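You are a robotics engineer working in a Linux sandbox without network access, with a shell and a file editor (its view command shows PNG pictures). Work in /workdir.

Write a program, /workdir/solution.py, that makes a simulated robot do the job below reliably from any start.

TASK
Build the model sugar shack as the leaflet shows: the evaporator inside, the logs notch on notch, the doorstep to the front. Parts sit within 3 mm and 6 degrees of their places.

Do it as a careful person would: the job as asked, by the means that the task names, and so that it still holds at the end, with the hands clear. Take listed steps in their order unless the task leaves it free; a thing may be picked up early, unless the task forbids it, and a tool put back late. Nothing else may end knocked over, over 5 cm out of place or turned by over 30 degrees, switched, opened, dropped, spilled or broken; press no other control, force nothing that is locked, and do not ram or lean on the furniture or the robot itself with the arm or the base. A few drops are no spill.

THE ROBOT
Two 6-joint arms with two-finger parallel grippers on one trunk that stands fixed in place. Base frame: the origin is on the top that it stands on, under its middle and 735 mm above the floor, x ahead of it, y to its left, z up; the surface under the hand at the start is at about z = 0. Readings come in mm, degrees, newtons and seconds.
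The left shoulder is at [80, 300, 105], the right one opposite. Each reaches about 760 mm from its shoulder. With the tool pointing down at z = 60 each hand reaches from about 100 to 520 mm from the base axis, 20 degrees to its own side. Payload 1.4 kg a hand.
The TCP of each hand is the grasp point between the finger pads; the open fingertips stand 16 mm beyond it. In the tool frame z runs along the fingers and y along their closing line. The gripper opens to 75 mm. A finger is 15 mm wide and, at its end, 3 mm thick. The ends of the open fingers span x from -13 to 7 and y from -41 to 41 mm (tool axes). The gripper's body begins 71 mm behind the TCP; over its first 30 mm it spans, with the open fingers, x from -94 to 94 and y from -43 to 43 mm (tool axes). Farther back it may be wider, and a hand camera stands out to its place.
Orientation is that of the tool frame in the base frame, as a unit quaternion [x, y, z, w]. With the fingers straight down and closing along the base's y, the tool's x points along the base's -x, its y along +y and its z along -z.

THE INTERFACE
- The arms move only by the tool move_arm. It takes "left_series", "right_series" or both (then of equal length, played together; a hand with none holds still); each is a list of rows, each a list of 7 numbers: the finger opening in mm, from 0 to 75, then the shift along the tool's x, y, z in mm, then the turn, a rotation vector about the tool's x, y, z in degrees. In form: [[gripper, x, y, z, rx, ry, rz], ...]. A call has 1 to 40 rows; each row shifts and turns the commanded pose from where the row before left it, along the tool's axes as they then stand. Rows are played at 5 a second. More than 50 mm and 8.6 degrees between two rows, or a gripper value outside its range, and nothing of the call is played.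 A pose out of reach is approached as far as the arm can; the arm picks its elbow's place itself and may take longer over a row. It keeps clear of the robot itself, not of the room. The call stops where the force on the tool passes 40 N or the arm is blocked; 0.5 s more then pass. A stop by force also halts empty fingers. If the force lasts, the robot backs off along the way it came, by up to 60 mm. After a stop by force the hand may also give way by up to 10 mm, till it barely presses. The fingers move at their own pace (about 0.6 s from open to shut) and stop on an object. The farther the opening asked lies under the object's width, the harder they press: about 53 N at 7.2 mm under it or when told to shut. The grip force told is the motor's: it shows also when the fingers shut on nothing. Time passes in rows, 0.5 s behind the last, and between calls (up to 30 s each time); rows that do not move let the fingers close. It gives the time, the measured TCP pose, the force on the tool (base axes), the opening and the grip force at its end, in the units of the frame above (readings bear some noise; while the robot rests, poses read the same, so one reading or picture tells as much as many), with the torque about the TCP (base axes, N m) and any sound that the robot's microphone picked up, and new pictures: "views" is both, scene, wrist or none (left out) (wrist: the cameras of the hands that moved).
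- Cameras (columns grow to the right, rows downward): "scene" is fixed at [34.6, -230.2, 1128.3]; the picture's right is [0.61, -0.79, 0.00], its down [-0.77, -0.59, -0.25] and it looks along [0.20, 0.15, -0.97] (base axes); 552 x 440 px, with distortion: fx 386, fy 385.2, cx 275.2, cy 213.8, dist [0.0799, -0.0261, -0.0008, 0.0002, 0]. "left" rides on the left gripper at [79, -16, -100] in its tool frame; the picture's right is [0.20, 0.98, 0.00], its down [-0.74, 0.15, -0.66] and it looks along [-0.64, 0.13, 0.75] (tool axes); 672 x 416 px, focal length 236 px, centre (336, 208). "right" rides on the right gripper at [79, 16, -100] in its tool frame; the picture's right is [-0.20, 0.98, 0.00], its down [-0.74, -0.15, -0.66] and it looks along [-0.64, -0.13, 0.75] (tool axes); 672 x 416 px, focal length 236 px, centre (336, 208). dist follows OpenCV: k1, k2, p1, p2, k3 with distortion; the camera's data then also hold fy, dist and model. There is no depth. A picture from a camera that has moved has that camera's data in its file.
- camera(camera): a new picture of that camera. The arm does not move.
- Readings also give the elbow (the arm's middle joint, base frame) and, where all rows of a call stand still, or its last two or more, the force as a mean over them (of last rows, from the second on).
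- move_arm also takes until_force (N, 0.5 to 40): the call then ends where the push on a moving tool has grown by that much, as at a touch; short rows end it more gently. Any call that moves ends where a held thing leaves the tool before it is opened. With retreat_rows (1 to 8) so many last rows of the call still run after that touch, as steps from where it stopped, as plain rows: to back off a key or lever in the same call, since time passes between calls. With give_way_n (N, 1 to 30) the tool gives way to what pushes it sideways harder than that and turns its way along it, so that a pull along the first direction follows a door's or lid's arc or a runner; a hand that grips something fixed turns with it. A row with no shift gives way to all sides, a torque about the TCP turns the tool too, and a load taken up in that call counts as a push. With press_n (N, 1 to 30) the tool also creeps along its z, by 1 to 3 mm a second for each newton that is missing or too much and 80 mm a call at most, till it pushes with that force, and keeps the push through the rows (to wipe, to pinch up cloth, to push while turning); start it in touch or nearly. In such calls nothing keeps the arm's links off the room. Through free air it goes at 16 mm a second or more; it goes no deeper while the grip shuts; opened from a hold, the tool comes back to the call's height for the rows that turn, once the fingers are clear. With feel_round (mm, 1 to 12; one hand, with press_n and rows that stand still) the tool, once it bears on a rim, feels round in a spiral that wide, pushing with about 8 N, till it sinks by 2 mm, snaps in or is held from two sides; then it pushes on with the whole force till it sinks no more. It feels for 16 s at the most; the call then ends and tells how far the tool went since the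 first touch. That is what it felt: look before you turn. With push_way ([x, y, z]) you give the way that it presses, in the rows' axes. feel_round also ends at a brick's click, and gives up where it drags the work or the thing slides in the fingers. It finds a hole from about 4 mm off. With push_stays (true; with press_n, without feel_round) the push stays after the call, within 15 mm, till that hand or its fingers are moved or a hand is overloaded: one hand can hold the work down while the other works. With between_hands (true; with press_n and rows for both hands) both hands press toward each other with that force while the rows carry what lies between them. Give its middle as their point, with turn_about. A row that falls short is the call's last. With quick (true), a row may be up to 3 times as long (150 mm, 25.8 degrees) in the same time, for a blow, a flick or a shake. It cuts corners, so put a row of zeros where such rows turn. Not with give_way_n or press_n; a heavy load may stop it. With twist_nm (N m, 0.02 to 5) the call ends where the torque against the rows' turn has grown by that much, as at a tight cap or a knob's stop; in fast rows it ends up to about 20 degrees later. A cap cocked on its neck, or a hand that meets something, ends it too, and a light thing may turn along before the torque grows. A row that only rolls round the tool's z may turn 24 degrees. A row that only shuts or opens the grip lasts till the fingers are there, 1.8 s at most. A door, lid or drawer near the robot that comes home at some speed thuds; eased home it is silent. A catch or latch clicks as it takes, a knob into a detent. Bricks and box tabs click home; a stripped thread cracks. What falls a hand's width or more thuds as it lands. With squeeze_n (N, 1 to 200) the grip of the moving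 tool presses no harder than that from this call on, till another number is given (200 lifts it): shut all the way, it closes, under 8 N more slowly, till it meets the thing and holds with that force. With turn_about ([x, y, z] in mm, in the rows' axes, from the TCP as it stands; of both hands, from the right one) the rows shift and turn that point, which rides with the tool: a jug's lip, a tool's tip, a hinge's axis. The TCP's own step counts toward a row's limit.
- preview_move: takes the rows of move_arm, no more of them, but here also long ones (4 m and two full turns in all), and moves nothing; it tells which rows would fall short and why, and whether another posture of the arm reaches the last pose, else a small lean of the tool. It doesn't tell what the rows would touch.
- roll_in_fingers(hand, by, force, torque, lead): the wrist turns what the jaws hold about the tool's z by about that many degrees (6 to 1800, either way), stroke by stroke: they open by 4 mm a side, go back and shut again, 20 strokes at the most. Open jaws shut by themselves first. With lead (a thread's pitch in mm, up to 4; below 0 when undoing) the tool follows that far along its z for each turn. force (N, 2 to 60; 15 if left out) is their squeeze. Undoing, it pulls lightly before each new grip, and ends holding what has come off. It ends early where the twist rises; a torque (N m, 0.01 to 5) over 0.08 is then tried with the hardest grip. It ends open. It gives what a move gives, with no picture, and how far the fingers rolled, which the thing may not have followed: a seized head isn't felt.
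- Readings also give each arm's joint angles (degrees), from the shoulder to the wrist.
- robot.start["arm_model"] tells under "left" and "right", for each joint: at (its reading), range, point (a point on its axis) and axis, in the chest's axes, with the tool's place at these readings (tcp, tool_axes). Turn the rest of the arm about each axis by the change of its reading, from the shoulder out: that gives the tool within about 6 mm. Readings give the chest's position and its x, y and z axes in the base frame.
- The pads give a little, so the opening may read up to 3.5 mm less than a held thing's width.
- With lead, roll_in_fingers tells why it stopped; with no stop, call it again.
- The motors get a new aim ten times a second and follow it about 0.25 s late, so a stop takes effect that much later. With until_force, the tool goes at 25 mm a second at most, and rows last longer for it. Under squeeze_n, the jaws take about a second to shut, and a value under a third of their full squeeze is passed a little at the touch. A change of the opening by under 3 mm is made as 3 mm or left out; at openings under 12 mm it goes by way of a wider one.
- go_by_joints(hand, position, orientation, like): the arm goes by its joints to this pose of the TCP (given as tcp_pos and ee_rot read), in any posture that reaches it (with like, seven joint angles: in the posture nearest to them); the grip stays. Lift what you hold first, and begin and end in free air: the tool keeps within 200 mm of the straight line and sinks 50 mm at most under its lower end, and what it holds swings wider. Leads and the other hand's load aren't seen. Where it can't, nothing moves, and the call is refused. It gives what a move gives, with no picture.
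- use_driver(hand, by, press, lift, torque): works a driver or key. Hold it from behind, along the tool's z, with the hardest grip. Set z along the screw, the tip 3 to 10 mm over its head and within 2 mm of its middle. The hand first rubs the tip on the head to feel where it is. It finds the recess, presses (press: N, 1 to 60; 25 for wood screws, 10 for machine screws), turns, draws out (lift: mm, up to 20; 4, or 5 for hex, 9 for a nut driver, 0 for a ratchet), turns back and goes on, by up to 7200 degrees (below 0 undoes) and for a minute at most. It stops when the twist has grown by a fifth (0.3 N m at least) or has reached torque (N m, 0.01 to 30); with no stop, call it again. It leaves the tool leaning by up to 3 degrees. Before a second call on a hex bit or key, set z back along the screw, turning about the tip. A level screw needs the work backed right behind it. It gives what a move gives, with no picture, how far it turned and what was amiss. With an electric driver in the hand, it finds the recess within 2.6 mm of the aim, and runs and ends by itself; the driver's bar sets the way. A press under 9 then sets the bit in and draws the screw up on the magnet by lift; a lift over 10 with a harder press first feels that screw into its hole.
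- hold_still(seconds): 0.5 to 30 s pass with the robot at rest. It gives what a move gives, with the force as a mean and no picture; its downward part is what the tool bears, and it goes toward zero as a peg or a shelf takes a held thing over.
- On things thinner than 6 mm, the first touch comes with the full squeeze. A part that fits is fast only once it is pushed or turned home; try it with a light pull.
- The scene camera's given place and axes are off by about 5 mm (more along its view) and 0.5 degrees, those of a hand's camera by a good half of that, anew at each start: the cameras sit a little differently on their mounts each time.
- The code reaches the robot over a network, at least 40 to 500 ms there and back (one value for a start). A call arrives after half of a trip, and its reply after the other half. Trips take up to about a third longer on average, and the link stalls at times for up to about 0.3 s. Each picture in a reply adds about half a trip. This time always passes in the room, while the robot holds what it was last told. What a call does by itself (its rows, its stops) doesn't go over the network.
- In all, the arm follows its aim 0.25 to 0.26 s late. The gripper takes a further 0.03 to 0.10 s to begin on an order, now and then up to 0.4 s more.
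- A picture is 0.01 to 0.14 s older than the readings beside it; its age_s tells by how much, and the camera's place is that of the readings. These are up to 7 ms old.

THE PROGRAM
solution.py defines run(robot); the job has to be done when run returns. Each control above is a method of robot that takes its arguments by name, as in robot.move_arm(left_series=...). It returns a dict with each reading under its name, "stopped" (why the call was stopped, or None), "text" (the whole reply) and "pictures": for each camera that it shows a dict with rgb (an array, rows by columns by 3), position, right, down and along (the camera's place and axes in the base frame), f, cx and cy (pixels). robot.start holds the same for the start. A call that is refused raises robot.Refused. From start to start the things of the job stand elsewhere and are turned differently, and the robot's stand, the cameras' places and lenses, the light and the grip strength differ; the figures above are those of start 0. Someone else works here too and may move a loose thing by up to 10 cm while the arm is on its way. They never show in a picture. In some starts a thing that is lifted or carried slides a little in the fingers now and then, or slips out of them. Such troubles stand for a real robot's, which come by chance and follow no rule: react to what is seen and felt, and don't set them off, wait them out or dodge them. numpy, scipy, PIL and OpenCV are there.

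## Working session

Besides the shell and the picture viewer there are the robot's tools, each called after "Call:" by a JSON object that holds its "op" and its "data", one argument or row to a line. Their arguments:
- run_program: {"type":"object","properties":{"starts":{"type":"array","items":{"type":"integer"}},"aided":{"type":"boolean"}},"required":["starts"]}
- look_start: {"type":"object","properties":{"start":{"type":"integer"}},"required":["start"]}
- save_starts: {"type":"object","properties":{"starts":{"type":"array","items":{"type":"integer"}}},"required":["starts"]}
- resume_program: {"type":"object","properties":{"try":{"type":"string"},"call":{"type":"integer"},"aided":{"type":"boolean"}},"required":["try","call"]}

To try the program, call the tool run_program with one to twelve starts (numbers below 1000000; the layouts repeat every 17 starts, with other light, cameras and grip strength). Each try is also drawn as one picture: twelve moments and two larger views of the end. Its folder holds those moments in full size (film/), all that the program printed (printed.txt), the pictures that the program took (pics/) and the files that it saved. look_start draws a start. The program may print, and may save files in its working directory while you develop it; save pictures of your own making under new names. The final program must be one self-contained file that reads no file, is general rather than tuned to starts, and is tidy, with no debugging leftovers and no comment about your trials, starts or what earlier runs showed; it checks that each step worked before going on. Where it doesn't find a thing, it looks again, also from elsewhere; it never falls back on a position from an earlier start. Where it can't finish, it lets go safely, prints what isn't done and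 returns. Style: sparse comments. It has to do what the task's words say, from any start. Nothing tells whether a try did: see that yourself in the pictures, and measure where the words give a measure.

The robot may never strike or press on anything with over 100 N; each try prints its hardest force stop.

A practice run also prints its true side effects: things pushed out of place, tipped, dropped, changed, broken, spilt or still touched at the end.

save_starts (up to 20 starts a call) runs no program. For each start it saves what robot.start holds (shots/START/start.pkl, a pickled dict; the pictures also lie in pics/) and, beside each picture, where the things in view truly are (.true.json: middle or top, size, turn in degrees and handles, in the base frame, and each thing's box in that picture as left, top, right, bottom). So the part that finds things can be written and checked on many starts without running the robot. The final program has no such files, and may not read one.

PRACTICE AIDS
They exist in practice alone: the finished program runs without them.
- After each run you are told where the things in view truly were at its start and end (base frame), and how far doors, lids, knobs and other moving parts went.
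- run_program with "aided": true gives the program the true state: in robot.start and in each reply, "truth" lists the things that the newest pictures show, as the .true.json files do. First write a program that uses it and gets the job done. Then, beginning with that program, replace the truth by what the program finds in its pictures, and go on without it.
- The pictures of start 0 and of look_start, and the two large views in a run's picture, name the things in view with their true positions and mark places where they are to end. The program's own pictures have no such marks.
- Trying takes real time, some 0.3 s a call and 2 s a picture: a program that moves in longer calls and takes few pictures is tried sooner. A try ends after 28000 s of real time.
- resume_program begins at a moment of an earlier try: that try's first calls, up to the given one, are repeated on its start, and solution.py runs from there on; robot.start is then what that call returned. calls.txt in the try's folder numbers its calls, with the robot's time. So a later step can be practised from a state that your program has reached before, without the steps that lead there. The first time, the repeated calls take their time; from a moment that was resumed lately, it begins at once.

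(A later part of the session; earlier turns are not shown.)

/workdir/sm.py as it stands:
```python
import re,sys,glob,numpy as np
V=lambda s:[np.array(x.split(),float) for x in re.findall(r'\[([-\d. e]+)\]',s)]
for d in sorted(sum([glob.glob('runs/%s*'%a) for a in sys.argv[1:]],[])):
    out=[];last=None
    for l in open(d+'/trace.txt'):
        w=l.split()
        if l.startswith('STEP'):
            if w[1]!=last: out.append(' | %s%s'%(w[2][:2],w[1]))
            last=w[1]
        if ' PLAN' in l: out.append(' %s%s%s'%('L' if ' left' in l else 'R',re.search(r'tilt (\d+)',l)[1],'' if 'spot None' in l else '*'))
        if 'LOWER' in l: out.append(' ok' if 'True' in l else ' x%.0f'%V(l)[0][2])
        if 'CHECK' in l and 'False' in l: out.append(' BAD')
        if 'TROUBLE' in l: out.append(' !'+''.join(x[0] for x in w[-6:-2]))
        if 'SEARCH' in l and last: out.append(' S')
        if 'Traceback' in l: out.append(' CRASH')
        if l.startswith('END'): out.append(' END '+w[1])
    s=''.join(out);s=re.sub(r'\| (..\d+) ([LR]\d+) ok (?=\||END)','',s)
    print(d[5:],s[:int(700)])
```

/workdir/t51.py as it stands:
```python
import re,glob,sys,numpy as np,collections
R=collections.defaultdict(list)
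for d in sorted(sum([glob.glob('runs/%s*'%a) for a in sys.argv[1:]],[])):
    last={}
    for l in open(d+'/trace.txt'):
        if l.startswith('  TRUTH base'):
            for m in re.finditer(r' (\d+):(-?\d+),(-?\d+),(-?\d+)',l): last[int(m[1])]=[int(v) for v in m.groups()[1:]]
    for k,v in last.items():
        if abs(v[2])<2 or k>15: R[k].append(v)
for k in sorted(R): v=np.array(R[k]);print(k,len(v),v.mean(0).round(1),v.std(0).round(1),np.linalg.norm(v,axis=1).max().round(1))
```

Call:
{"op": "run_program", "data": {
  "starts": [0,3,4,5,6,8,10,11,12,14,15,16],
  "aided": true
}}

```text
start 0: the program ran to its end; ended at 1230 s after 996 calls; force stops 0; side effects: none; picture: runs/023_start0/film.png
truly, at the start (base frame, mm): model base middle [340.0, 75.0, 15.0], turned -1.0 degrees; short log middle [295.0, 372.0, 9.0], turned -8.0 degrees; short log middle [504.0, 378.0, 9.0], turned 0.0 degrees; long log middle [177.0, 240.0, 9.0], turned -96.0 degrees; long log middle [304.0, 263.0, 9.0], turned 99.0 degrees; short log middle [327.0, 424.0, 9.0], turned 5.0 degrees; short log middle [468.0, 413.0, 9.0], turned 1.0 degrees; long log middle [353.0, 251.0, 9.0], turned -91.0 degrees; long log middle [419.0, 262.0, 9.0], turned -85.0 degrees; short log middle [268.0, 489.0, 9.0], turned 1.0 degrees; short log middle [511.0, 493.0, 9.0], turned 8.0 degrees; long log middle [461.0, 248.0, 9.0], turned -90.0 degrees; long log middle [503.0, 225.0, 9.0], turned -90.0 degrees; gable middle [489.0, -298.0, 24.0], turned -165.0 degrees; gable middle [484.0, -405.0, 24.0], turned 77.0 degrees; red roof middle [410.0, -110.0, 33.0], turned -5.0 degrees
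truly, at the end (base frame, mm): model base middle [340.0, 75.0, 15.0], turned -1.0 degrees; short log middle [290.0, 76.0, 31.0], turned -91.0 degrees; short log middle [290.0, 76.0, 49.0], turned -91.0 degrees; long log middle [346.0, 110.0, 75.0], turned -1.0 degrees; long log middle [345.0, 42.0, 75.0], turned -1.0 degrees; red roof middle [344.0, 76.0, 112.0], turned 0.0 degrees; white cupola middle [343.0, 75.0, 151.0], turned 179.0 degrees; blue model door middle [334.0, 20.0, 42.0], turned -1.0 degrees; model chimney middle [427.0, 73.0, 84.0], turned -1.0 degrees; model barrel middle [253.0, 76.0, 34.0], turned 39.0 degrees
The sugar shack is built.
true offsets 12:1,1,-1 13:2,1,-1 14:1,2,0
t1230 calls 996 pics 153

start 3: the program ran to its end; ended at 1396 s after 1006 calls; force stops 0; side effects: none; picture: runs/023_start3/film.png
truly, at the start (base frame, mm): model base middle [363.0, 77.0, 15.0], turned -7.0 degrees; short log middle [183.0, 370.0, 9.0], turned 14.0 degrees; short log middle [398.0, 404.0, 9.0], turned 1.0 degrees; long log middle [176.0, 252.0, 9.0], turned -100.0 degrees; long log middle [266.0, 309.0, 9.0], turned -88.0 degrees; short log middle [258.0, 454.0, 9.0], turned -14.0 degrees; short log middle [448.0, 469.0, 9.0], turned -8.0 degrees; long log middle [310.0, 299.0, 9.0], turned -93.0 degrees; long log middle [375.0, 291.0, 9.0], turned -89.0 degrees; short log middle [202.0, 527.0, 9.0], turned 15.0 degrees; short log middle [483.0, 536.0, 9.0], turned 23.0 degrees; long log middle [424.0, 301.0, 9.0], turned -92.0 degrees; long log middle [469.0, 295.0, 9.0], turned -91.0 degrees; gable middle [249.0, -335.0, 24.0], turned -37.0 degrees; gable middle [27.0, -157.0, 24.0], turned 129.0 degrees; red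 roof middle [367.0, -120.0, 33.0], turned -90.0 degrees
truly, at the end (base frame, mm): model base middle [363.0, 77.0, 15.0], turned -7.0 degrees; short log middle [312.0, 82.0, 67.0], turned 84.0 degrees; long log middle [363.0, 43.0, 75.0], turned -7.0 degrees; short log middle [312.0, 82.0, 31.0], turned -96.0 degrees; short log middle [312.0, 83.0, 49.0], turned -97.0 degrees; long log middle [362.0, 42.0, 58.0], turned 174.0 degrees; long log middle [369.0, 110.0, 58.0], turned -6.0 degrees; long log middle [370.0, 110.0, 75.0], turned -7.0 degrees; gable middle [313.0, 82.0, 100.0], turned -7.0 degrees; red roof middle [366.0, 76.0, 111.0], turned -7.0 degrees; white cupola middle [365.0, 77.0, 151.0], turned 173.0 degrees; model chimney middle [450.0, 67.0, 84.0], turned 174.0 degrees; model barrel middle [269.0, 91.0, 33.0], turned -109.0 degrees
The sugar shack is built.
true offsets 4:-2,0,0 8:-2,-1,0 17:-2,0,0
t1396 calls 1001 pics 146

start 4: the program ran to its end; ended at 1489 s after 1172 calls; force stops 0; side effects: none; picture: runs/023_start4/film.png
truly, at the start (base frame, mm): model base middle [245.0, -76.0, 15.0], turned 46.0 degrees; short log middle [304.0, 273.0, 9.0], turned 2.0 degrees; short log middle [572.0, 269.0, 9.0], turned -1.0 degrees; long log middle [215.0, 170.0, 9.0], turned -60.0 degrees; long log middle [321.0, 163.0, 9.0], turned -91.0 degrees; short log middle [302.0, 322.0, 9.0], turned -6.0 degrees; short log middle [432.0, 261.0, 9.0], turned 4.0 degrees; long log middle [363.0, 148.0, 9.0], turned -90.0 degrees; long log middle [411.0, 143.0, 9.0], turned -95.0 degrees; short log middle [448.0, 322.0, 9.0], turned 4.0 degrees; short log middle [373.0, 379.0, 9.0], turned 2.0 degrees; long log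 middle [467.0, 138.0, 9.0], turned -92.0 degrees; long log middle [515.0, 156.0, 9.0], turned -91.0 degrees; gable middle [533.0, -485.0, 24.0], turned 78.0 degrees; gable middle [357.0, -449.0, 24.0], turned -4.0 degrees; red roof middle [449.0, -303.0, 33.0], turned -89.0 degrees
truly, at the end (base frame, mm): model base middle [245.0, -76.0, 15.0], turned 46.0 degrees; short log middle [284.0, -34.0, 49.0], turned -44.0 degrees; short log middle [284.0, -32.0, 67.0], turned -44.0 degrees; long log middle [272.0, -96.0, 40.0], turned 46.0 degrees; long log middle [271.0, -96.0, 58.0], turned -134.0 degrees; short log middle [284.0, -34.0, 31.0], turned -44.0 degrees; short log middle [209.0, -112.0, 67.0], turned 136.0 degrees; long log middle [222.0, -48.0, 75.0], turned -134.0 degrees; long log middle [222.0, -49.0, 58.0], turned 46.0 degrees; short log middle [209.0, -111.0, 49.0], turned -44.0 degrees; short log middle [210.0, -111.0, 31.0], turned -45.0 degrees; long log middle [223.0, -49.0, 40.0], turned -134.0 degrees; long log middle [271.0, -95.0, 75.0], turned -134.0 degrees; gable middle [210.0, -110.0, 100.0], turned -134.0 degrees; red roof middle [248.0, -70.0, 111.0], turned 46.0 degrees; white cupola middle [247.0, -70.0, 151.0], turned 46.0 degrees
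the short log may have rolled
the roof does not go into its place
the barrel is not where it was
The sugar shack is built.
true offsets 10:1,3,0 12:0,2,-1 13:0,2,-1 15:1,2,0 16:2,2,0
t1489 calls 1172 pics 185

start 5: the program ran to its end; ended at 1237 s after 935 calls; force stops 0; side effects: none; picture: runs/023_start5/film.png
truly, at the start (base frame, mm): model base middle [165.0, -37.0, 15.0], turned -88.0 degrees; short log middle [261.0, 343.0, 9.0], turned 4.0 degrees; short log middle [468.0, 361.0, 9.0], turned -6.0 degrees; long log middle [212.0, 228.0, 9.0], turned -82.0 degrees; long log middle [277.0, 174.0, 9.0], turned -78.0 degrees; short log middle [313.0, 384.0, 9.0], turned 3.0 degrees; short log middle [455.0, 414.0, 9.0], turned -10.0 degrees; long log middle [357.0, 249.0, 9.0], turned -80.0 degrees; long log middle [412.0, 248.0, 9.0], turned -90.0 degrees; short log middle [275.0, 445.0, 9.0], turned -23.0 degrees; short log middle [461.0, 466.0, 9.0], turned 1.0 degrees; long log middle [469.0, 244.0, 9.0], turned -88.0 degrees; long log middle [516.0, 237.0, 9.0], turned -91.0 degrees; gable middle [654.0, -373.0, 24.0], turned -122.0 degrees; gable middle [132.0, -308.0, 24.0], turned 177.0 degrees; red roof middle [395.0, 40.0, 33.0], turned -79.0 degrees
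truly, at the end (base frame, mm): model base middle [165.0, -37.0, 15.0], turned -88.0 degrees; short log middle [167.0, -95.0, 49.0], turned -178.0 degrees; short log middle [167.0, -95.0, 67.0], turned 3.0 degrees; long log middle [199.0, -40.0, 75.0], turned -88.0 degrees; long log middle [198.0, -40.0, 58.0], turned -87.0 degrees; short log middle [167.0, -95.0, 31.0], turned -178.0 degrees; short log middle [163.0, 12.0, 49.0], turned 2.0 degrees; long log middle [130.0, -42.0, 58.0], turned -88.0 degrees; long log middle [199.0, -40.0, 40.0], turned 92.0 degrees; short log middle [163.0, 13.0, 31.0], turned 2.0 degrees; short log middle [162.0, 13.0, 67.0], turned 3.0 degrees; long log middle [131.0, -43.0, 40.0], turned 92.0 degrees; long log middle [130.0, -43.0, 75.0], turned -88.0 degrees; gable middle [166.0, -95.0, 100.0], turned -88.0 degrees; gable middle [162.0, 13.0, 100.0], turned -88.0 degrees; red roof middle [164.0, -43.0, 111.0], turned -88.0 degrees
no hand can bring the gable to its place
The sugar shack is built.
true offsets 16:2,-1,0
t1237 calls 929 pics 145

start 6: the program ran to its end; ended at 1443 s after 1006 calls; force stops 0; side effects: none; picture: runs/023_start6/film.png
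truly, at the start (base frame, mm): model base middle [375.0, 58.0, 15.0], turned 4.0 degrees; short log middle [266.0, 410.0, 9.0], turned -3.0 degrees; short log middle [534.0, 414.0, 9.0], turned 11.0 degrees; long log middle [229.0, 306.0, 9.0], turned -72.0 degrees; long log middle [297.0, 287.0, 9.0], turned -95.0 degrees; short log middle [280.0, 471.0, 9.0], turned 2.0 degrees; short log middle [408.0, 426.0, 9.0], turned 4.0 degrees; long log middle [341.0, 265.0, 9.0], turned -92.0 degrees; long log middle [395.0, 305.0, 9.0], turned -94.0 degrees; short log middle [232.0, 538.0, 9.0], turned -15.0 degrees; short log middle [427.0, 515.0, 9.0], turned -25.0 degrees; long log middle [458.0, 296.0, 9.0], turned -78.0 degrees; long log middle [510.0, 298.0, 9.0], turned -90.0 degrees; gable middle [524.0, -382.0, 24.0], turned -69.0 degrees; red roof middle [441.0, -120.0, 33.0], turned -86.0 degrees; white cupola middle [176.0, 75.0, 15.0], turned 65.0 degrees
truly, at the end (base frame, mm): model base middle [375.0, 58.0, 15.0], turned 4.0 degrees; short log middle [325.0, 56.0, 67.0], turned -86.0 degrees; long log middle [377.0, 94.0, 75.0], turned 4.0 degrees; short log middle [325.0, 55.0, 49.0], turned -86.0 degrees; short log middle [325.0, 55.0, 31.0], turned -86.0 degrees; long log middle [382.0, 26.0, 75.0], turned 5.0 degrees; gable middle [326.0, 56.0, 100.0], turned 4.0 degrees; red roof middle [380.0, 60.0, 111.0], turned -176.0 degrees; white cupola middle [379.0, 60.0, 151.0], turned -176.0 degrees; model chimney middle [462.0, 65.0, 84.0], turned 3.0 degrees; model barrel middle [288.0, 52.0, 34.0], turned -54.0 degrees
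The sugar shack is built.
true offsets 12:1,2,-1 13:1,2,-1 16:1,2,0
t1443 calls 1006 pics 146

start 8: the program ran to its end; ended at 1184 s after 974 calls; force stops 0; side effects: none; picture: runs/023_start8/film.png
truly, at the start (base frame, mm): model base middle [260.0, 20.0, 15.0], turned 107.0 degrees; short log middle [328.0, 364.0, 9.0], turned 179.0 degrees; short log middle [458.0, 375.0, 9.0], turned 6.0 degrees; long log middle [197.0, 246.0, 9.0], turned -125.0 degrees; long log middle [275.0, 248.0, 9.0], turned -93.0 degrees; short log middle [265.0, 412.0, 9.0], turned -1.0 degrees; short log middle [450.0, 429.0, 9.0], turned -1.0 degrees; long log middle [378.0, 256.0, 9.0], turned -90.0 degrees; long log middle [424.0, 246.0, 9.0], turned -92.0 degrees; short log middle [308.0, 482.0, 9.0], turned 35.0 degrees; short log middle [430.0, 492.0, 9.0], turned 1.0 degrees; long log middle [472.0, 241.0, 9.0], turned -91.0 degrees; long log middle [518.0, 238.0, 9.0], turned -93.0 degrees; gable middle [576.0, -327.0, 24.0], turned 166.0 degrees; gable middle [376.0, -417.0, 24.0], turned -39.0 degrees; red roof middle [460.0, -197.0, 33.0], turned -98.0 degrees
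truly, at the end (base frame, mm): model base middle [260.0, 20.0, 15.0], turned 107.0 degrees; long log middle [226.0, 16.0, 75.0], turned 107.0 degrees; long log middle [291.0, 36.0, 75.0], turned 107.0 degrees; red roof middle [258.0, 26.0, 111.0], turned -73.0 degrees; white cupola middle [258.0, 27.0, 151.0], turned 107.0 degrees; model chimney middle [235.0, 104.0, 84.0], turned -74.0 degrees; model barrel middle [284.0, -63.0, 34.0], turned -156.0 degrees
the long log is not where it was
The sugar shack is built.
true offsets 12:2,0,-1 13:2,0,-1 15:2,1,0 16:2,0,0 17:3,0,0
t1184 calls 974 pics 151

start 10: the program ran to its end; ended at 1425 s after 1097 calls; force stops 0; side effects: none; picture: runs/023_start10/film.png
truly, at the start (base frame, mm): model base middle [312.0, 46.0, 15.0], turned -162.0 degrees; short log middle [263.0, 354.0, 9.0], turned 8.0 degrees; short log middle [435.0, 374.0, 9.0], turned -4.0 degrees; long log middle [192.0, 242.0, 9.0], turned -99.0 degrees; long log middle [312.0, 245.0, 9.0], turned -86.0 degrees; short log middle [272.0, 411.0, 9.0], turned 18.0 degrees; short log middle [464.0, 424.0, 9.0], turned -5.0 degrees; long log middle [367.0, 256.0, 9.0], turned -88.0 degrees; long log middle [407.0, 261.0, 9.0], turned -87.0 degrees; short log middle [274.0, 492.0, 9.0], turned -5.0 degrees; short log middle [475.0, 470.0, 9.0], turned 3.0 degrees; long log middle [463.0, 248.0, 9.0], turned -90.0 degrees; long log middle [526.0, 198.0, 9.0], turned -96.0 degrees; gable middle [564.0, -385.0, 24.0], turned -177.0 degrees; gable middle [203.0, -367.0, 24.0], turned -14.0 degrees; red roof middle [418.0, -170.0, 33.0], turned 103.0 degrees
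truly, at the end (base frame, mm): model base middle [312.0, 46.0, 15.0], turned -162.0 degrees; short log middle [257.0, 28.0, 49.0], turned -72.0 degrees; short log middle [257.0, 28.0, 31.0], turned -73.0 degrees; long log middle [318.0, 11.0, 40.0], turned -162.0 degrees; long log middle [319.0, 12.0, 75.0], turned 18.0 degrees; short log middle [360.0, 61.0, 31.0], turned -73.0 degrees; short log middle [359.0, 61.0, 49.0], turned -72.0 degrees; long log middle [319.0, 13.0, 58.0], turned 18.0 degrees; long log middle [298.0, 77.0, 40.0], turned 18.0 degrees; short log middle [360.0, 61.0, 67.0], turned -72.0 degrees; long log middle [297.0, 77.0, 58.0], turned 18.0 degrees; long log middle [298.0, 76.0, 75.0], turned 18.0 degrees; gable middle [360.0, 61.0, 100.0], turned -162.0 degrees; red roof middle [308.0, 44.0, 111.0], turned 18.0 degrees; white cupola middle [308.0, 44.0, 151.0], turned 18.0 degrees; model chimney middle [229.0, 19.0, 84.0], turned -162.0 degrees
the cupola is not where it was
The sugar shack is built.
true offsets 
t1425 calls 1097 pics 174

start 11: the program ran to its end; ended at 1203 s after 984 calls; force stops 0; side effects: none; picture: runs/023_start11/film.png
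truly, at the start (base frame, mm): model base middle [345.0, 69.0, 15.0], turned -99.0 degrees; short log middle [284.0, 415.0, 9.0], turned 3.0 degrees; short log middle [461.0, 427.0, 9.0], turned -3.0 degrees; long log middle [160.0, 313.0, 9.0], turned -78.0 degrees; long log middle [263.0, 303.0, 9.0], turned -93.0 degrees; short log middle [277.0, 471.0, 9.0], turned 9.0 degrees; short log middle [435.0, 469.0, 9.0], turned 5.0 degrees; long log middle [314.0, 282.0, 9.0], turned -80.0 degrees; long log middle [362.0, 298.0, 9.0], turned -90.0 degrees; short log middle [232.0, 554.0, 9.0], turned 8.0 degrees; short log middle [423.0, 548.0, 9.0], turned -12.0 degrees; long log middle [410.0, 285.0, 9.0], turned -90.0 degrees; long log middle [459.0, 286.0, 9.0], turned -96.0 degrees; gable middle [394.0, -341.0, 24.0], turned 176.0 degrees; gable middle [142.0, -101.0, 24.0], turned -5.0 degrees; red roof middle [414.0, -143.0, 33.0], turned -88.0 degrees
truly, at the end (base frame, mm): model base middle [345.0, 69.0, 15.0], turned -99.0 degrees; long log middle [311.0, 71.0, 75.0], turned -99.0 degrees; long log middle [310.0, 70.0, 58.0], turned -99.0 degrees; long log middle [378.0, 60.0, 75.0], turned -99.0 degrees; long log middle [310.0, 70.0, 40.0], turned 81.0 degrees; red roof middle [344.0, 66.0, 111.0], turned -99.0 degrees; white cupola middle [343.0, 66.0, 151.0], turned -99.0 degrees; blue model door middle [291.0, 82.0, 42.0], turned -99.0 degrees; model chimney middle [330.0, -17.0, 84.0], turned 81.0 degrees; model barrel middle [359.0, 156.0, 34.0], turned 63.0 degrees
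the fingers missed the long log
The sugar shack is built.
true offsets 
t1203 calls 971 pics 147

start 12: the program ran to its end; ended at 1266 s after 1039 calls; force stops 0; side effects: none; picture: runs/023_start12/film.png
truly, at the start (base frame, mm): model base middle [384.0, 86.0, 15.0], turned -90.0 degrees; short log middle [274.0, 423.0, 9.0], turned -4.0 degrees; short log middle [530.0, 414.0, 9.0], turned 5.0 degrees; long log middle [162.0, 269.0, 9.0], turned -75.0 degrees; long log middle [278.0, 303.0, 9.0], turned -73.0 degrees; short log middle [272.0, 475.0, 9.0], turned 5.0 degrees; short log middle [402.0, 441.0, 9.0], turned 17.0 degrees; long log middle [364.0, 293.0, 9.0], turned -101.0 degrees; long log middle [412.0, 298.0, 9.0], turned -90.0 degrees; short log middle [245.0, 543.0, 9.0], turned -21.0 degrees; short log middle [383.0, 553.0, 9.0], turned 37.0 degrees; long log middle [463.0, 306.0, 9.0], turned -90.0 degrees; long log middle [509.0, 303.0, 9.0], turned -92.0 degrees; gable middle [321.0, -364.0, 24.0], turned 13.0 degrees; gable middle [660.0, -297.0, 24.0], turned -7.0 degrees; red roof middle [441.0, -140.0, 33.0], turned -84.0 degrees
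truly, at the end (base frame, mm): model base middle [384.0, 86.0, 15.0], turned -90.0 degrees; short log middle [384.0, 28.0, 31.0], turned 0.0 degrees; long log middle [351.0, 82.0, 75.0], turned -89.0 degrees; long log middle [350.0, 82.0, 40.0], turned 90.0 degrees; long log middle [350.0, 82.0, 58.0], turned 91.0 degrees; long log middle [419.0, 82.0, 75.0], turned 91.0 degrees; red roof middle [385.0, 83.0, 111.0], turned -90.0 degrees; white cupola middle [385.0, 83.0, 151.0], turned 90.0 degrees; blue model door middle [328.0, 91.0, 42.0], turned -90.0 degrees; model chimney middle [385.0, -1.0, 84.0], turned 90.0 degrees; model barrel middle [384.0, 173.0, 34.0], turned -19.0 degrees
The sugar shack is built.
true offsets 
t1266 calls 1039 pics 148

start 14: the program ran to its end; ended at 6287 s after 3137 calls; force stops 0; side effects: none; picture: runs/023_start14/film.png
truly, at the start (base frame, mm): model base middle [382.0, -163.0, 15.0], turned 7.0 degrees; short log middle [330.0, 172.0, 9.0], turned 3.0 degrees; short log middle [472.0, 169.0, 9.0], turned -1.0 degrees; long log middle [201.0, -17.0, 9.0], turned -63.0 degrees; long log middle [299.0, 25.0, 9.0], turned -98.0 degrees; short log middle [195.0, 101.0, 9.0], turned 17.0 degrees; short log middle [453.0, 214.0, 9.0], turned 4.0 degrees; long log middle [352.0, 59.0, 9.0], turned -84.0 degrees; long log middle [408.0, 22.0, 9.0], turned -100.0 degrees; short log middle [363.0, 301.0, 9.0], turned -3.0 degrees; short log middle [505.0, 270.0, 9.0], turned 8.0 degrees; long log middle [462.0, 57.0, 9.0], turned -95.0 degrees; long log middle [512.0, 27.0, 9.0], turned -88.0 degrees; gable middle [455.0, -478.0, 24.0], turned 105.0 degrees; gable middle [204.0, -652.0, 24.0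], turned -41.0 degrees; red roof middle [418.0, -346.0, 33.0], turned 175.0 degrees
truly, at the end (base frame, mm): model base middle [382.0, -163.0, 15.0], turned 7.0 degrees; short log middle [440.0, -155.0, 49.0], turned 97.0 degrees; short log middle [333.0, -168.0, 31.0], turned -83.0 degrees; long log middle [391.0, -195.0, 40.0], turned -173.0 degrees; long log middle [383.0, -127.0, 58.0], turned -173.0 degrees; short log middle [440.0, -156.0, 31.0], turned 97.0 degrees; short log middle [334.0, -168.0, 67.0], turned -83.0 degrees; long log middle [383.0, -128.0, 40.0], turned -173.0 degrees; long log middle [392.0, -195.0, 58.0], turned -173.0 degrees; short log middle [333.0, -168.0, 49.0], turned -83.0 degrees; short log middle [441.0, -155.0, 67.0], turned 97.0 degrees; long log middle [384.0, -128.0, 75.0], turned -173.0 degrees; long log middle [392.0, -195.0, 75.0], turned -173.0 degrees; gable middle [334.0, -168.0, 100.0], turned -173.0 degrees; red roof middle [388.0, -162.0, 111.0], turned -173.0 degrees; white cupola middle [387.0, -161.0, 151.0], turned -173.0 degrees
the short log may have rolled
the short log is not where it was
the short log may have rolled
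the short log may have rolled
the short log may have rolled
the short log may have rolled
the long log is not where it was
the base is not where it was
the short log may have rolled
the long log is not where it was
the long log is not where it was
the short log does not go into its place
the short log does not go into its place
no short log is to be found
the short log is not where it was
the base is not where it was
the base is not where it was
the base is not where it was
the base is not where it was
the base is not where it was
the base is not where it was
the base is not where it was
the base is not where it was
the base is not where it was
the base is not where it was
the short log may have rolled
no chimney is to be found
The sugar shack is built.
true offsets 8:1,2,0 9:2,1,0 12:2,0,-1 13:2,1,-1 15:2,1,-1 16:2,0,0
t6286 calls 3136 pics 727

start 15: the program ran to its end; ended at 1561 s after 1418 calls; force stops 0; side effects: none; picture: runs/023_start15/film.png
truly, at the start (base frame, mm): model base middle [394.0, 14.0, 15.0], turned 113.0 degrees; short log middle [320.0, 374.0, 9.0], turned 1.0 degrees; short log middle [492.0, 367.0, 9.0], turned -3.0 degrees; long log middle [214.0, 194.0, 9.0], turned -72.0 degrees; long log middle [280.0, 254.0, 9.0], turned -94.0 degrees; short log middle [282.0, 413.0, 9.0], turned 6.0 degrees; short log middle [460.0, 413.0, 9.0], turned -6.0 degrees; long log middle [356.0, 240.0, 9.0], turned -86.0 degrees; long log middle [403.0, 237.0, 9.0], turned -92.0 degrees; short log middle [301.0, 498.0, 9.0], turned 31.0 degrees; short log middle [483.0, 495.0, 9.0], turned 41.0 degrees; long log middle [464.0, 255.0, 9.0], turned -90.0 degrees; long log middle [504.0, 252.0, 9.0], turned -94.0 degrees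; gable middle [352.0, -188.0, 24.0], turned 70.0 degrees; gable middle [284.0, -437.0, 24.0], turned -59.0 degrees; red roof middle [494.0, -230.0, 33.0], turned -87.0 degrees
truly, at the end (base frame, mm): model base middle [394.0, 14.0, 15.0], turned 113.0 degrees; short log middle [372.0, 68.0, 31.0], turned 23.0 degrees; short log middle [374.0, 67.0, 67.0], turned 22.0 degrees; long log middle [425.0, 31.0, 58.0], turned -67.0 degrees; long log middle [362.0, 5.0, 58.0], turned -67.0 degrees; short log middle [413.0, -32.0, 31.0], turned -157.0 degrees; short log middle [372.0, 68.0, 49.0], turned 23.0 degrees; long log middle [425.0, 31.0, 40.0], turned -67.0 degrees; long log middle [426.0, 30.0, 75.0], turned -68.0 degrees; short log middle [414.0, -31.0, 49.0], turned -157.0 degrees; short log middle [415.0, -32.0, 67.0], turned 23.0 degrees; long log middle [362.0, 5.0, 40.0], turned -67.0 degrees; long log middle [364.0, 4.0, 75.0], turned -68.0 degrees; red roof middle [396.0, 17.0, 111.0], turned -68.0 degrees; white cupola middle [395.0, 18.0, 151.0], turned 112.0 degrees; model chimney middle [360.0, 95.0, 84.0], turned -154.0 degrees
the roof does not go into its place
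the roof does not go into its place
the chimney does not go into its place
The sugar shack is built.
true offsets 10:-1,-2,0 12:-1,-2,-1 13:-2,-2,-1 14:-2,-3,0 15:-1,-2,0 16:-2,-3,0 17:-1,-2,0
t1561 calls 1418 pics 195

start 16: the program ran to its end; ended at 1323 s after 954 calls; force stops 0; side effects: none; picture: runs/023_start16/film.png
truly, at the start (base frame, mm): model base middle [240.0, 65.0, 15.0], turned -19.0 degrees; short log middle [238.0, 419.0, 9.0], turned -6.0 degrees; short log middle [439.0, 417.0, 9.0], turned -9.0 degrees; long log middle [202.0, 300.0, 9.0], turned -77.0 degrees; long log middle [291.0, 285.0, 9.0], turned -97.0 degrees; short log middle [323.0, 469.0, 9.0], turned 7.0 degrees; short log middle [475.0, 475.0, 9.0], turned 2.0 degrees; long log middle [363.0, 284.0, 9.0], turned -98.0 degrees; long log middle [424.0, 302.0, 9.0], turned -89.0 degrees; short log middle [255.0, 533.0, 9.0], turned 20.0 degrees; short log middle [555.0, 536.0, 9.0], turned -18.0 degrees; long log middle [460.0, 293.0, 9.0], turned -89.0 degrees; long log middle [498.0, 255.0, 9.0], turned -91.0 degrees; gable middle [268.0, -291.0, 24.0], turned -96.0 degrees; gable middle [335.0, -414.0, 24.0], turned 95.0 degrees; red roof middle [457.0, -36.0, 33.0], turned -93.0 degrees
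truly, at the end (base frame, mm): model base middle [240.0, 65.0, 15.0], turned -19.0 degrees; short log middle [192.0, 82.0, 49.0], turned -108.0 degrees; short log middle [193.0, 82.0, 31.0], turned -108.0 degrees; long log middle [255.0, 96.0, 75.0], turned 161.0 degrees; short log middle [193.0, 82.0, 67.0], turned -109.0 degrees; long log middle [232.0, 32.0, 75.0], turned 161.0 degrees; gable middle [193.0, 82.0, 100.0], turned -19.0 degrees; red roof middle [245.0, 64.0, 111.0], turned -19.0 degrees; white cupola middle [244.0, 64.0, 151.0], turned 161.0 degrees; blue model door middle [218.0, 15.0, 42.0], turned -19.0 degrees; model chimney middle [323.0, 37.0, 84.0], turned 70.0 degrees; model barrel middle [158.0, 95.0, 34.0], turned 157.0 degrees
The sugar shack is built.
true offsets 
t1323 calls 954 pics 139
```

```bash
cd /workdir; python3 sm.py 023 | cut -c1-520; python3 t51.py 023; grep -h INSPECTED runs/023*/trace.txt | sed 's/chances \[[^]]*\]//' | cut -c1-130 | head -50; grep -h "^END" runs/023*/trace.txt
```

```text
023_start0  | ga14 R30 x4 x4 ok | ga15 R20 x3 ok | ch19 R20* L20 ok END t1230
023_start10  | lo5 L20 x2 ok | ga14 R20 x3 ok | ga15 R8* L20 ok | cu17 R40 !nwiw S L40 ok | ba18 R0* L30 ok END t1425
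023_start11  | lo13 L30 !mtll S L10* L10 ok END t1203
023_start12  | lo13 L10* L10 ok | ga15 R20* L10 ok | ro16 R31 x10 x8 x6 x3 ok END t1266
023_start14  | sh3 L20 !lmhr S L30* !nwiw S L30 !lmhr S L30 !lmhr S L30 !lmhr S L30 !lmhr S L30 ok | lo4 R10 !nwiw S R10 !nwiw S R0 ok | sh7 L20 !lmhr S L30 ok | lo8 R10 !nwiw S R20 !nwiw S R0 ok | sh10 L40 x10 x10 x10 x9 x11 x10 !giip S x10 x10 x10 x10 x10 x10 !giip S L1* S !itbf S R10 !nwiw S R0 !nwiw S !nwiw S R10 !nwiw S !nwiw S R30 !nwiw S !nwiw S R0 ok | sh11 L20 !nwiw S !nwiw S L30 !nwiw S !nwiw S L1* S R0 !lmhr S R0 ok | ga14 R30 x4 ok | ro16 R20 x2 ok | ch19 !itbf S R10* R20 ok END t6286
023_start15  | do0 R0* R20 ok | ro16 R10* L20 x3 x3 x4 x3 x4 x4 !giip x4 x4 x5 x5 x5 x5 !giip L40 ok | cu17 R10* L30 ok | ch19 R30* L30 x9 x8 x6 x8 x8 x8 !giip x8 x6 ok END t1561
023_start16  | ro16 L30 x3 x3 ok | cu17 R12* L20 ok END t1323
023_start3  | lo5 L0 x3 ok | ba18 R20 x3 x2 ok | ch19 R20* L20 ok END t1396
023_start4  | sh6 L10 !lmhr L10 ok | sh11 L15* R10 ok | ro16 R10 x3 x4 x13 x6 x5 x5 !giip x5 x3 x10 x4 x8 ok | ba18 R30 !nwiw S R30 ok END t1489
023_start5  | ga15 !gtip R24* R10 ok END t1237
023_start6  | ro16 R30 x3 x2 x2 x2 x2 ok END t1443
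023_start8  | lo5 L10 !nwiw S L10 ok | lo12 L30* L5 ok | ro16 R20 x2 ok END t1184
1 3 [ 0.  -0.3 -1. ] [0.8 0.9 0. ] 1.7
2 12 [-0.2  0.1  0. ] [0.7 0.5 0. ] 2.0
3 12 [0.1 0.2 0. ] [0.6 0.6 0. ] 1.4
4 12 [0.  0.2 0. ] [1.  0.7 0. ] 2.0
5 12 [0.2 0.2 0. ] [0.6 0.7 0. ] 1.4
6 12 [-0.1  0.3  0. ] [0.9 0.7 0. ] 2.0
7 12 [0.4 0.1 0. ] [0.8 0.8 0. ] 2.0
8 12 [-0.1  0.2  0. ] [1. 1. 0.] 2.2
9 12 [0.2 0.  0. ] [0.7 0.8 0. ] 2.2
10 12 [0.2 0.5 0. ] [0.9 1.3 0. ] 3.2
11 12 [0.1 0.2 0. ] [0.9 0.8 0. ] 2.2
12 12 [ 0.3  0.3 -1. ] [0.9 1.  0. ] 2.4
13 12 [ 0.3  0.4 -1. ] [1.2 1.1 0. ] 3.0
14 12 [-0.2  0.2 -0.2] [1.1 1.3 0.4] 3.6
15 12 [ 0.4  0.1 -0.2] [0.9 1.2 0.4] 2.4
16 12 [0.4 0.2 0.1] [1.4 1.4 0.3] 3.6
17 8 [-0.2 -0.1  0. ] [1.4 1.3 0. ] 3.0
 INSPECTED long log [160. 315.] roll 0 looks 2  true [([160.0, 313.0, 9.0], 0), ([160.0, 313.0, 9.0], 0)]
 INSPECTED long log [289. 274.] roll 0 looks 3  true [([287.0, 271.0, 9.0], 0)]
 INSPECTED long log [138. -92.] roll -0 looks 3  true [([150.0, -92.0, 9.0], 0), ([150.0, -92.0, 9.0], 0)]
 INSPECTED short log [553. 309.] roll -0 looks 1  true []
 INSPECTED short log [375. 344.] roll -0 looks 2  true []
 INSPECTED short log [473. 268.] roll 0 looks 1  true []
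 INSPECTED short log [474. 191.] roll 0 looks 2  true []
 INSPECTED short log [370. 160.] roll -0 looks 2  true []
 INSPECTED short log [489. 237.] roll 0 looks 0  true []
 INSPECTED short log [472. 238.] roll -0 looks 4  true []
 INSPECTED short log [368. 328.] roll -0 looks 0  true []
 INSPECTED short log [328. 183.] roll 0 looks 0  true [([330.0, 172.0, 9.0], 0), ([330.0, 172.0, 9.0], 0)]
 INSPECTED short log [509. 310.] roll -0 looks 0  true []
 INSPECTED short log [528. 295.] roll 0 looks 2  true []
 INSPECTED short log [469. 242.] roll 0 looks 1  true []
 INSPECTED short log [353. 169.] roll 0 looks 4  true []
 INSPECTED short log [521. 301.] roll -0 looks 0  true []
 INSPECTED short log [374. 316.] roll -0 looks 4  true []
 INSPECTED short log [475. 219.] roll 0 looks 0  true []
 INSPECTED short log [471. 231.] roll 0 looks 3  true []
 INSPECTED short log [516. 294.] roll 0 looks 3  true []
 INSPECTED short log [372. 313.] roll 0 looks 1  true []
 INSPECTED short log [348. 174.] roll -0 looks 0  true []
 INSPECTED short log [491. 184.] roll -0 looks 2  true []
 INSPECTED short log [471. 229.] roll -0 looks 2  true []
 INSPECTED short log [373. 310.] roll -0 looks 3  true []
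 INSPECTED short log [344. 196.] roll -0 looks 0  true []
 INSPECTED short log [520. 289.] roll 0 looks 2  true []
 INSPECTED short log [469. 230.] roll 0 looks 4  true []
 INSPECTED short log [493. 186.] roll -0 looks 4  true []
 INSPECTED short log [350. 178.] roll -0 looks 2  true []
 INSPECTED long log [330.  29.] roll -0 looks 4  true []
 INSPECTED long log [492.  75.] roll -0 looks 4  true []
 INSPECTED long log [235. -18.] roll -0 looks 3  true []
 INSPECTED long log [543.  47.] roll 0 looks 1  true []
 INSPECTED long log [405.  30.] roll -0 looks 3  true [([408.0, 22.0, 9.0], 0), ([408.0, 22.0, 9.0], 0)]
 INSPECTED long log [296.  36.] roll -0 looks 1  true [([299.0, 25.0, 9.0], 0), ([299.0, 25.0, 9.0], 0)]
 INSPECTED long log [196.  -3.] roll 0 looks 2  true []
 INSPECTED long log [350.  68.] roll -0 looks 1  true [([352.0, 59.0, 9.0], 0), ([352.0, 59.0, 9.0], 0)]
 INSPECTED long log [406.  30.] roll -0 looks 4  true [([408.0, 22.0, 9.0], 0), ([408.0, 22.0, 9.0], 0)]
 INSPECTED long log [327.  30.] roll -0 looks 0  true []
 INSPECTED long log [196.  -3.] roll -0 looks 2  true []
 INSPECTED long log [ 235. -323.] roll 0 looks 2  true []
 INSPECTED long log [539.  48.] roll -0 looks 0  true []
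 INSPECTED long log [297.  36.] roll 0 looks 2  true [([299.0, 25.0, 9.0], 0), ([299.0, 25.0, 9.0], 0)]
 INSPECTED short log [471. 233.] roll 0 looks 1  true []
 INSPECTED short log [517. 292.] roll 0 looks 4  true []
 INSPECTED short log [372. 314.] roll -0 looks 3  true []
 INSPECTED long log [488.  77.] roll -0 looks 4  true []
 INSPECTED long log [542.  49.] roll -0 looks 4  true []
END t1230 calls 996 pics 153 cpu 125
END t1425 calls 1097 pics 174 cpu 171
END t1203 calls 971 pics 147 cpu 130
END t1266 calls 1039 pics 148 cpu 120
END t6286 calls 3136 pics 727 cpu 1125
END t1561 calls 1418 pics 195 cpu 174
END t1323 calls 954 pics 139 cpu 132
END t1396 calls 1001 pics 146 cpu 121
END t1489 calls 1172 pics 185 cpu 178
END t1237 calls 929 pics 145 cpu 118
END t1443 calls 1006 pics 146 cpu 123
END t1184 calls 974 pics 151 cpu 139
```

```bash
cd /workdir && grep -v "nudge\|base shift\|held fit" runs/023_start14/trace.txt | sed -n 2,75p | cut -c1-230
```

```text
  travel left t5 1 to [386. 308. 241.] q [ 0.  5. 75. 81. 90.  1.] err [-1.   -0.13  2.16]
  travel right t10 1 to [ 363. -296.  231.] q [-1.  5. 74. 82. 90. -0.] err [-1.02  0.09  0.48]
 SEARCH ['leaflet', 'base', 'roof', 'cupola', 'barrel', 'door', 'gable', 'evaporator', 'chimney', 'long log', 'short log']
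  travel left t16 1 to [144. 592. 463.] q [-70. -12.  62.  62.  90.   0.] err [-0.01 -2.04  0.69]
  travel right t22 1 to [ 376. -596.  206.] q [ 61.  26.  66.  76. 125. -90.] err [-0.01  0.22 -1.44]
  look #1 right call 9 shift [ 2.28  0.28 -0.81  2.1   0.16 -1.57] bas0.97 roo1.00 cup1.00 bar0.96 gab0.92 eva0.93 + [] - [] ? []
  travel right t31 1 to [440.  54. 257.] q [ -34.   23.   62.   54.  104. -107.] err [ 0.76 -0.3  -0.65]
  look #2 right call 12 shift [-1.59 -0.13  0.03 -0.12 -0.3   0.14] bas0.99 sho0.99 sho1.00 lon0.96 lon0.96 lon0.99 lon0.97 lon0.99 lon0.99 sho1.00 sho1.00 + ['short log', 'long log', 'long log', 'short log', 'long log', 'long log
  travel right t37 1 to [382. -42. 315.] q [ -21.    9.   68.   70.  122. -103.] err [-0.5   0.37  1.04]
  look #3 right call 15 shift [-0.65  0.38 -0.37  0.1   0.17  0.15] bas0.99 lon0.92 lon0.98 lon0.98 lon1.00 lon1.00 lon1.00 sho0.99 sho0.95 sho1.00 sho0.99 doo0.86 sho0.99 + ['short log', 'door'] - [] ? []
  travel right t42 1 to [276. -12. 276.] q [-30.   6.  80.  74. 131. -79.] err [-0.12 -0.76  0.12]
  look #4 right call 18 shift [-0.89 -0.22 -0.2  -0.17 -0.1  -0.16] bas1.00 doo0.99 lon1.00 lon0.99 lon0.98 lon1.00 lon0.95 lon1.00 sho0.99 sho1.00 sho1.00 sho0.99 sho1.00 sho0.96 + ['short log'] - ['short log'] ? []
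  travel right t50 1 to [ 461. -449.  225.] q [  40.   26.   67.   80.  133. -100.] err [ 0.05  0.12 -1.19]
  look #5 right call 21 shift [ 0.28 -1.39  0.26  0.37 -0.15 -0.02] bas0.99 roo1.00 bar0.98 doo1.00 gab1.00 eva1.00 lon1.00 lon0.98 lon0.99 lon0.99 lon0.99 lon0.98 sho0.91 sho1.00 sho0.98 sho0.92 sho1.00 sho0.99 + [] - [] ? []
  travel right t56 1 to [ 432. -219.  250.] q [  6.   9.  78.  73. 118. -87.] err [-1.18 -0.25  0.76]
  look #6 right call 24 shift [ 0.   -0.62  0.23 -0.09 -0.11 -0.31] bas1.00 roo1.00 doo0.95 lon0.99 lon0.99 lon0.94 lon1.00 lon1.00 + [] - [] ? []
  travel right t64 1 to [ 242. -466.  207.] q [  75.  -19.  115.   79.  128. -108.] err [-0.1   0.58  0.33]
  look #7 right call 27 shift [ 0.37 -0.88  0.    0.26 -0.15  0.21] bas0.99 roo0.98 cup0.98 gab0.99 eva0.92 lon0.97 lon1.00 lon0.98 lon0.95 lon0.97 lon0.99 sho0.88 sho0.97 sho1.00 sho0.93 sho1.00 sho1.00 gab0.95 chi0.94 + ['gable'
  travel right t70 1 to [ 155. -568.  262.] q [ 87. -14.  92.  76. 103. -84.] err [ 0.23 -0.25 -0.88]
  look #8 right call 30 shift [-0.47 -0.21  0.1  -0.21  0.18 -0.02] gab0.97 eva0.99 chi0.88 + [] - [] ? []
  travel right t77 1 to [ 377. -327.  286.] q [  34.   -4.   94.   80.  143. -108.] err [ 0.09 -0.69 -1.67]
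  look #9 right call 33 shift [-0.1  -0.06  0.65  0.21  0.15 -0.28] bas1.00 roo1.00 cup0.96 gab1.00 lon1.00 lon0.98 lon1.00 lon0.99 lon1.00 lon0.98 sho0.98 sho1.00 sho1.00 sho0.98 sho1.00 sho1.00 + [] - [] ? []
  travel right t82 1 to [ 433. -259.  250.] q [  17.   10.   83.   77.  135. -101.] err [ 0.61 -0.5  -0.78]
  look #10 right call 36 shift [-0.38 -0.07  0.2   0.1   0.01 -0.02] bas0.99 roo0.98 bar0.94 lon0.98 lon0.99 lon0.99 lon0.98 lon0.98 lon0.99 sho1.00 sho1.00 sho0.97 sho1.00 sho1.00 + [] - [] ? []
  travel right t90 1 to [ -27. -631.  240.] q [ 114.   -5.   87.   72.   95. -103.] err [0.41 0.92 0.62]
  look #11 right call 39 shift [ 0.18 -0.42 -0.82  0.12  0.06  0.23] doo0.84 + [] - [] ? []
  travel right t99 1 to [ 167. -597.  423.] q [ 70. -12.  62.  62.  90.   0.] err [0.03 1.35 0.79]
  travel left t104 1 to [373. 421. 223.] q [-44.   6.  87.  79.  52.  77.] err [-0.37  0.81 -1.37]
  look #12 left call 44 shift [ 2.09 -1.24  4.22 -0.8  -0.4   1.55] sho0.86 + ['short log'] - [] ? ['short log']
  travel left t110 1 to [332. 566. 286.] q [-62.   6.  76.  76.  59.  99.] err [1.13 1.29 0.09]
  look #13 left call 47 shift [ 0.09  0.29 -0.09  0.09 -0.05  0.01]  + [] - ['short log'] ? ['short log']
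  travel left t117 1 to [459. 364. 290.] q [-22.   8.  69.  78.  72. 111.] err [-0.14  0.15  1.56]
  look #14 left call 50 shift [ 2.97  1.6   5.03 -0.87 -0.95  1.91] sho0.84 sho0.97 sho0.89 + ['short log', 'short log'] - [] ? ['short log', 'short log', 'short log', 'short log']
  travel left t123 1 to [400. 273. 263.] q [-23.  -1.  92.  80.  41. 106.] err [-0.08  0.35  0.13]
  look #15 left call 53 shift [-2.75  1.29  1.01 -2.16  2.49  4.54] sho0.88 sho0.97 sho0.97 sho0.97 sho0.82 sho0.85 + ['short log'] - [] ? ['long log', 'short log', 'long log', 'long log', 'short log', 'long log', 'long log', 'lon
  travel left t131 1 to [330. 593. 350.] q [-63.  10.  63.  74.  59.  85.] err [-0.16 -0.53  0.62]
  look #16 left call 56 shift [ 0.9   2.57 -1.49 -0.03  0.21 -0.27]  + [] - [] ? ['long log', 'short log', 'long log', 'long log', 'short log', 'long log', 'long log', 'long log', 'short log']
  travel left t137 1 to [ 80. 596. 296.] q [-100.  -14.   93.   78.   69.  111.] err [-1.14 -0.68  1.19]
  look #17 left call 59 shift [-0.02  0.05 -0.25 -0.04 -0.03 -0.03]  + [] - [] ? ['long log', 'short log', 'long log', 'long log', 'short log', 'long log', 'long log', 'long log', 'short log']
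  travel left t146 1 to [546. 208. 214.] q [ -9.  33.  62.  71.  37. 101.] err [ 0.2   1.84 -2.49]
  look #18 left call 62 shift [-0.46  0.6   1.08  0.06 -0.15  0.05] sho0.90 + ['short log'] - [] ? ['long log', 'base', 'short log', 'long log', 'long log', 'short log', 'long log', 'long log', 'long log', 'short log']
  travel left t154 1 to [307. 306. 255.] q [-41. -22. 113.  79.  38.  91.] err [-0.64 -0.33  0.35]
  look #19 left call 65 shift [ 0.64  0.17  3.63 -0.05 -0.56 -0.04] sho0.91 sho0.92 sho0.81 + [] - ['long log', 'short log', 'long log', 'long log', 'short log', 'long log', 'long log', 'long log', 'short log', 'short log'] ? ['ba
  travel left t167 4 to [203. 507. 234.] q [-25. -16. 114.  78. 124. -95.] err [-0.37 -0.24 -0.03]
  look #20 left call 68 shift [ 0.69 -0.1  -0.03  0.4   0.   -0.19]  + [] - [] ? ['base', 'short log']
  travel left t177 1 to [144. 582. 475.] q [-70. -12.  62.  62.  90.  -0.] err [ 0.23 -0.17 -1.  ]
  travel right t183 1 to [346.  10. 289.] q [-33.  22.  48.  81. 111. -66.] err [ 0.44 -0.24  0.55]
  look #21 right call 73 shift [ 9.44  4.21  0.5   0.01  0.01 -1.35] bas0.95 roo0.89 gab0.97 eva0.96 sho0.98 lon1.00 lon0.99 lon1.00 lon1.00 lon1.00 lon1.00 sho1.00 sho0.96 sho0.99 + ['long log', 'long log', 'long log', 'long log'
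  travel right t188 1 to [325.  38. 280.] q [-35.  18.  59.  77. 120. -81.] err [ 0.09  0.06 -1.08]
  look #22 right call 76 shift [-0.36  0.67  0.1   0.11 -0.01 -0.19] bas0.99 doo0.97 lon1.00 lon0.98 lon1.00 lon1.00 lon0.99 lon1.00 sho1.00 sho0.98 sho0.96 sho0.97 sho1.00 sho0.98 + ['short log'] - ['short log'] ? []
  travel right t194 1 to [ 373. -151.  240.] q [ -2.   0.  92.  72. 125. -92.] err [-0.6   0.49  0.1 ]
  look #23 right call 79 shift [-0.12  0.62  0.08  0.05  0.07  0.14] bas0.99 roo1.00 doo0.93 lon0.97 lon0.97 lon0.99 lon0.98 lon0.99 lon0.99 sho0.94 + [] - [] ? []
  travel right t200 1 to [ 372. -372.  280.] q [  26.  -16.   95.   66.  100. -112.] err [-1.08  0.69  0.53]
  look #24 right call 82 shift [ 1.16  0.27  0.37 -0.17 -0.1   0.19] bas1.00 roo1.00 cup0.94 bar1.00 doo1.00 gab1.00 eva0.92 chi0.90 + [] - [] ? []
  travel right t205 1 to [ 366. -408.  274.] q [  49.   -1.   94.   81.  142. -108.] err [ 0.19  0.34 -1.57]
  look #25 right call 85 shift [-0.26  0.44  0.18  0.19  0.1  -0.03] bas1.00 roo1.00 cup0.97 bar0.98 gab0.97 eva0.94 lon0.99 lon1.00 lon0.99 lon0.99 lon0.98 lon0.96 sho0.98 sho0.91 sho1.00 sho1.00 sho1.00 sho1.00 + [] - ['short lo
  travel right t212 1 to [ 288. -568.  275.] q [ 69.  -1.  84.  65. 119. -71.] err [ 0.28  0.24 -0.06]
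  look #26 right call 88 shift [ 0.04 -0.97  0.56 -0.11 -0.09 -0.03] roo1.00 cup0.99 bar1.00 gab1.00 eva0.91 chi0.96 + [] - [] ? []
  travel right t217 1 to [ 127. -534.  307.] q [ 97. -27.  96.  74. 112. -90.] err [-0.1   0.41  0.72]
  look #27 right call 91 shift [-0.44 -0.12 -0.15 -0.02  0.08  0.02] gab0.95 eva1.00 chi0.92 + [] - [] ? []
  travel right t224 1 to [ 321. -228.  219.] q [ 21. -16. 117.  68. 138. -84.] err [ 0.42 -0.41 -1.06]
  look #28 right call 94 shift [-0.35 -0.54  0.    0.03  0.12 -0.29] bas0.99 roo0.99 bar0.99 doo1.00 lon0.96 lon0.98 lon0.99 lon0.95 lon0.99 lon0.99 sho0.98 + [] - [] ? []
  travel right t229 1 to [ 302. -202.  274.] q [  16.  -31.  118.   64.  140. -105.] err [-0.64 -0.32  0.27]
  look #29 right call 97 shift [-0.61  0.82  0.53  0.14 -0.08  0.1 ] bas1.00 roo1.00 bar0.99 lon1.00 lon0.98 lon0.99 lon0.99 lon0.98 lon0.99 sho0.96 sho1.00 sho0.97 sho0.92 sho0.95 sho0.97 lea0.97 + ['leaflet'] - [] ? []
  travel right t234 1 to [ 362. -161.  269.] q [   2.   -4.   94.   75.  133. -104.] err [ 0.01 -0.28  0.2 ]
  look #30 right call 100 shift [-0.2  -0.01  0.18  0.04 -0.09 -0.02] lea0.89 bas0.99 lon0.98 lon0.99 lon0.96 lon0.99 lon0.97 lon0.95 sho1.00 sho0.91 sho0.95 + [] - [] ? []
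  travel right t241 1 to [ 101. -494.  275.] q [ 91. -31.  97.  80.  92. -78.] err [-0.86  0.56  0.08]
  look #31 right call 103 shift [ 0.05 -0.52 -0.39  0.12  0.14 -0.02] gab0.88 + [] - [] ? []
  travel right t247 1 to [  78. -551.  261.] q [ 115.  -24.  107.   74.  125. -106.] err [-0.39 -0.54 -1.37]
  look #32 right call 106 shift [-0.45 -0.26  0.27  0.01 -0.06  0.17] bas0.99 roo0.99 cup1.00 doo0.92 gab0.98 gab0.94 eva1.00 chi0.92 lon0.99 lon0.99 + [] - [] ? []
  travel right t256 1 to [ 162. -588.  422.] q [ 70. -12.  62.  62.  90.   0.] err [-0.28  0.02 -0.83]
  travel left t261 1 to [300. 487. 234.] q [-62.  -1.  96.  74.  52.  72.] err [-0.23  0.93 -0.59]
  look #33 left call 111 shift [ 0.98 -3.32 -1.41  1.27  0.38 -0.34] sho0.87 + ['short log'] - [] ? ['short log']
  travel left t266 1 to [316. 453. 293.] q [-60.  -6.  93.  76.  44.  87.] err [-0.46  0.2   0.26]
```

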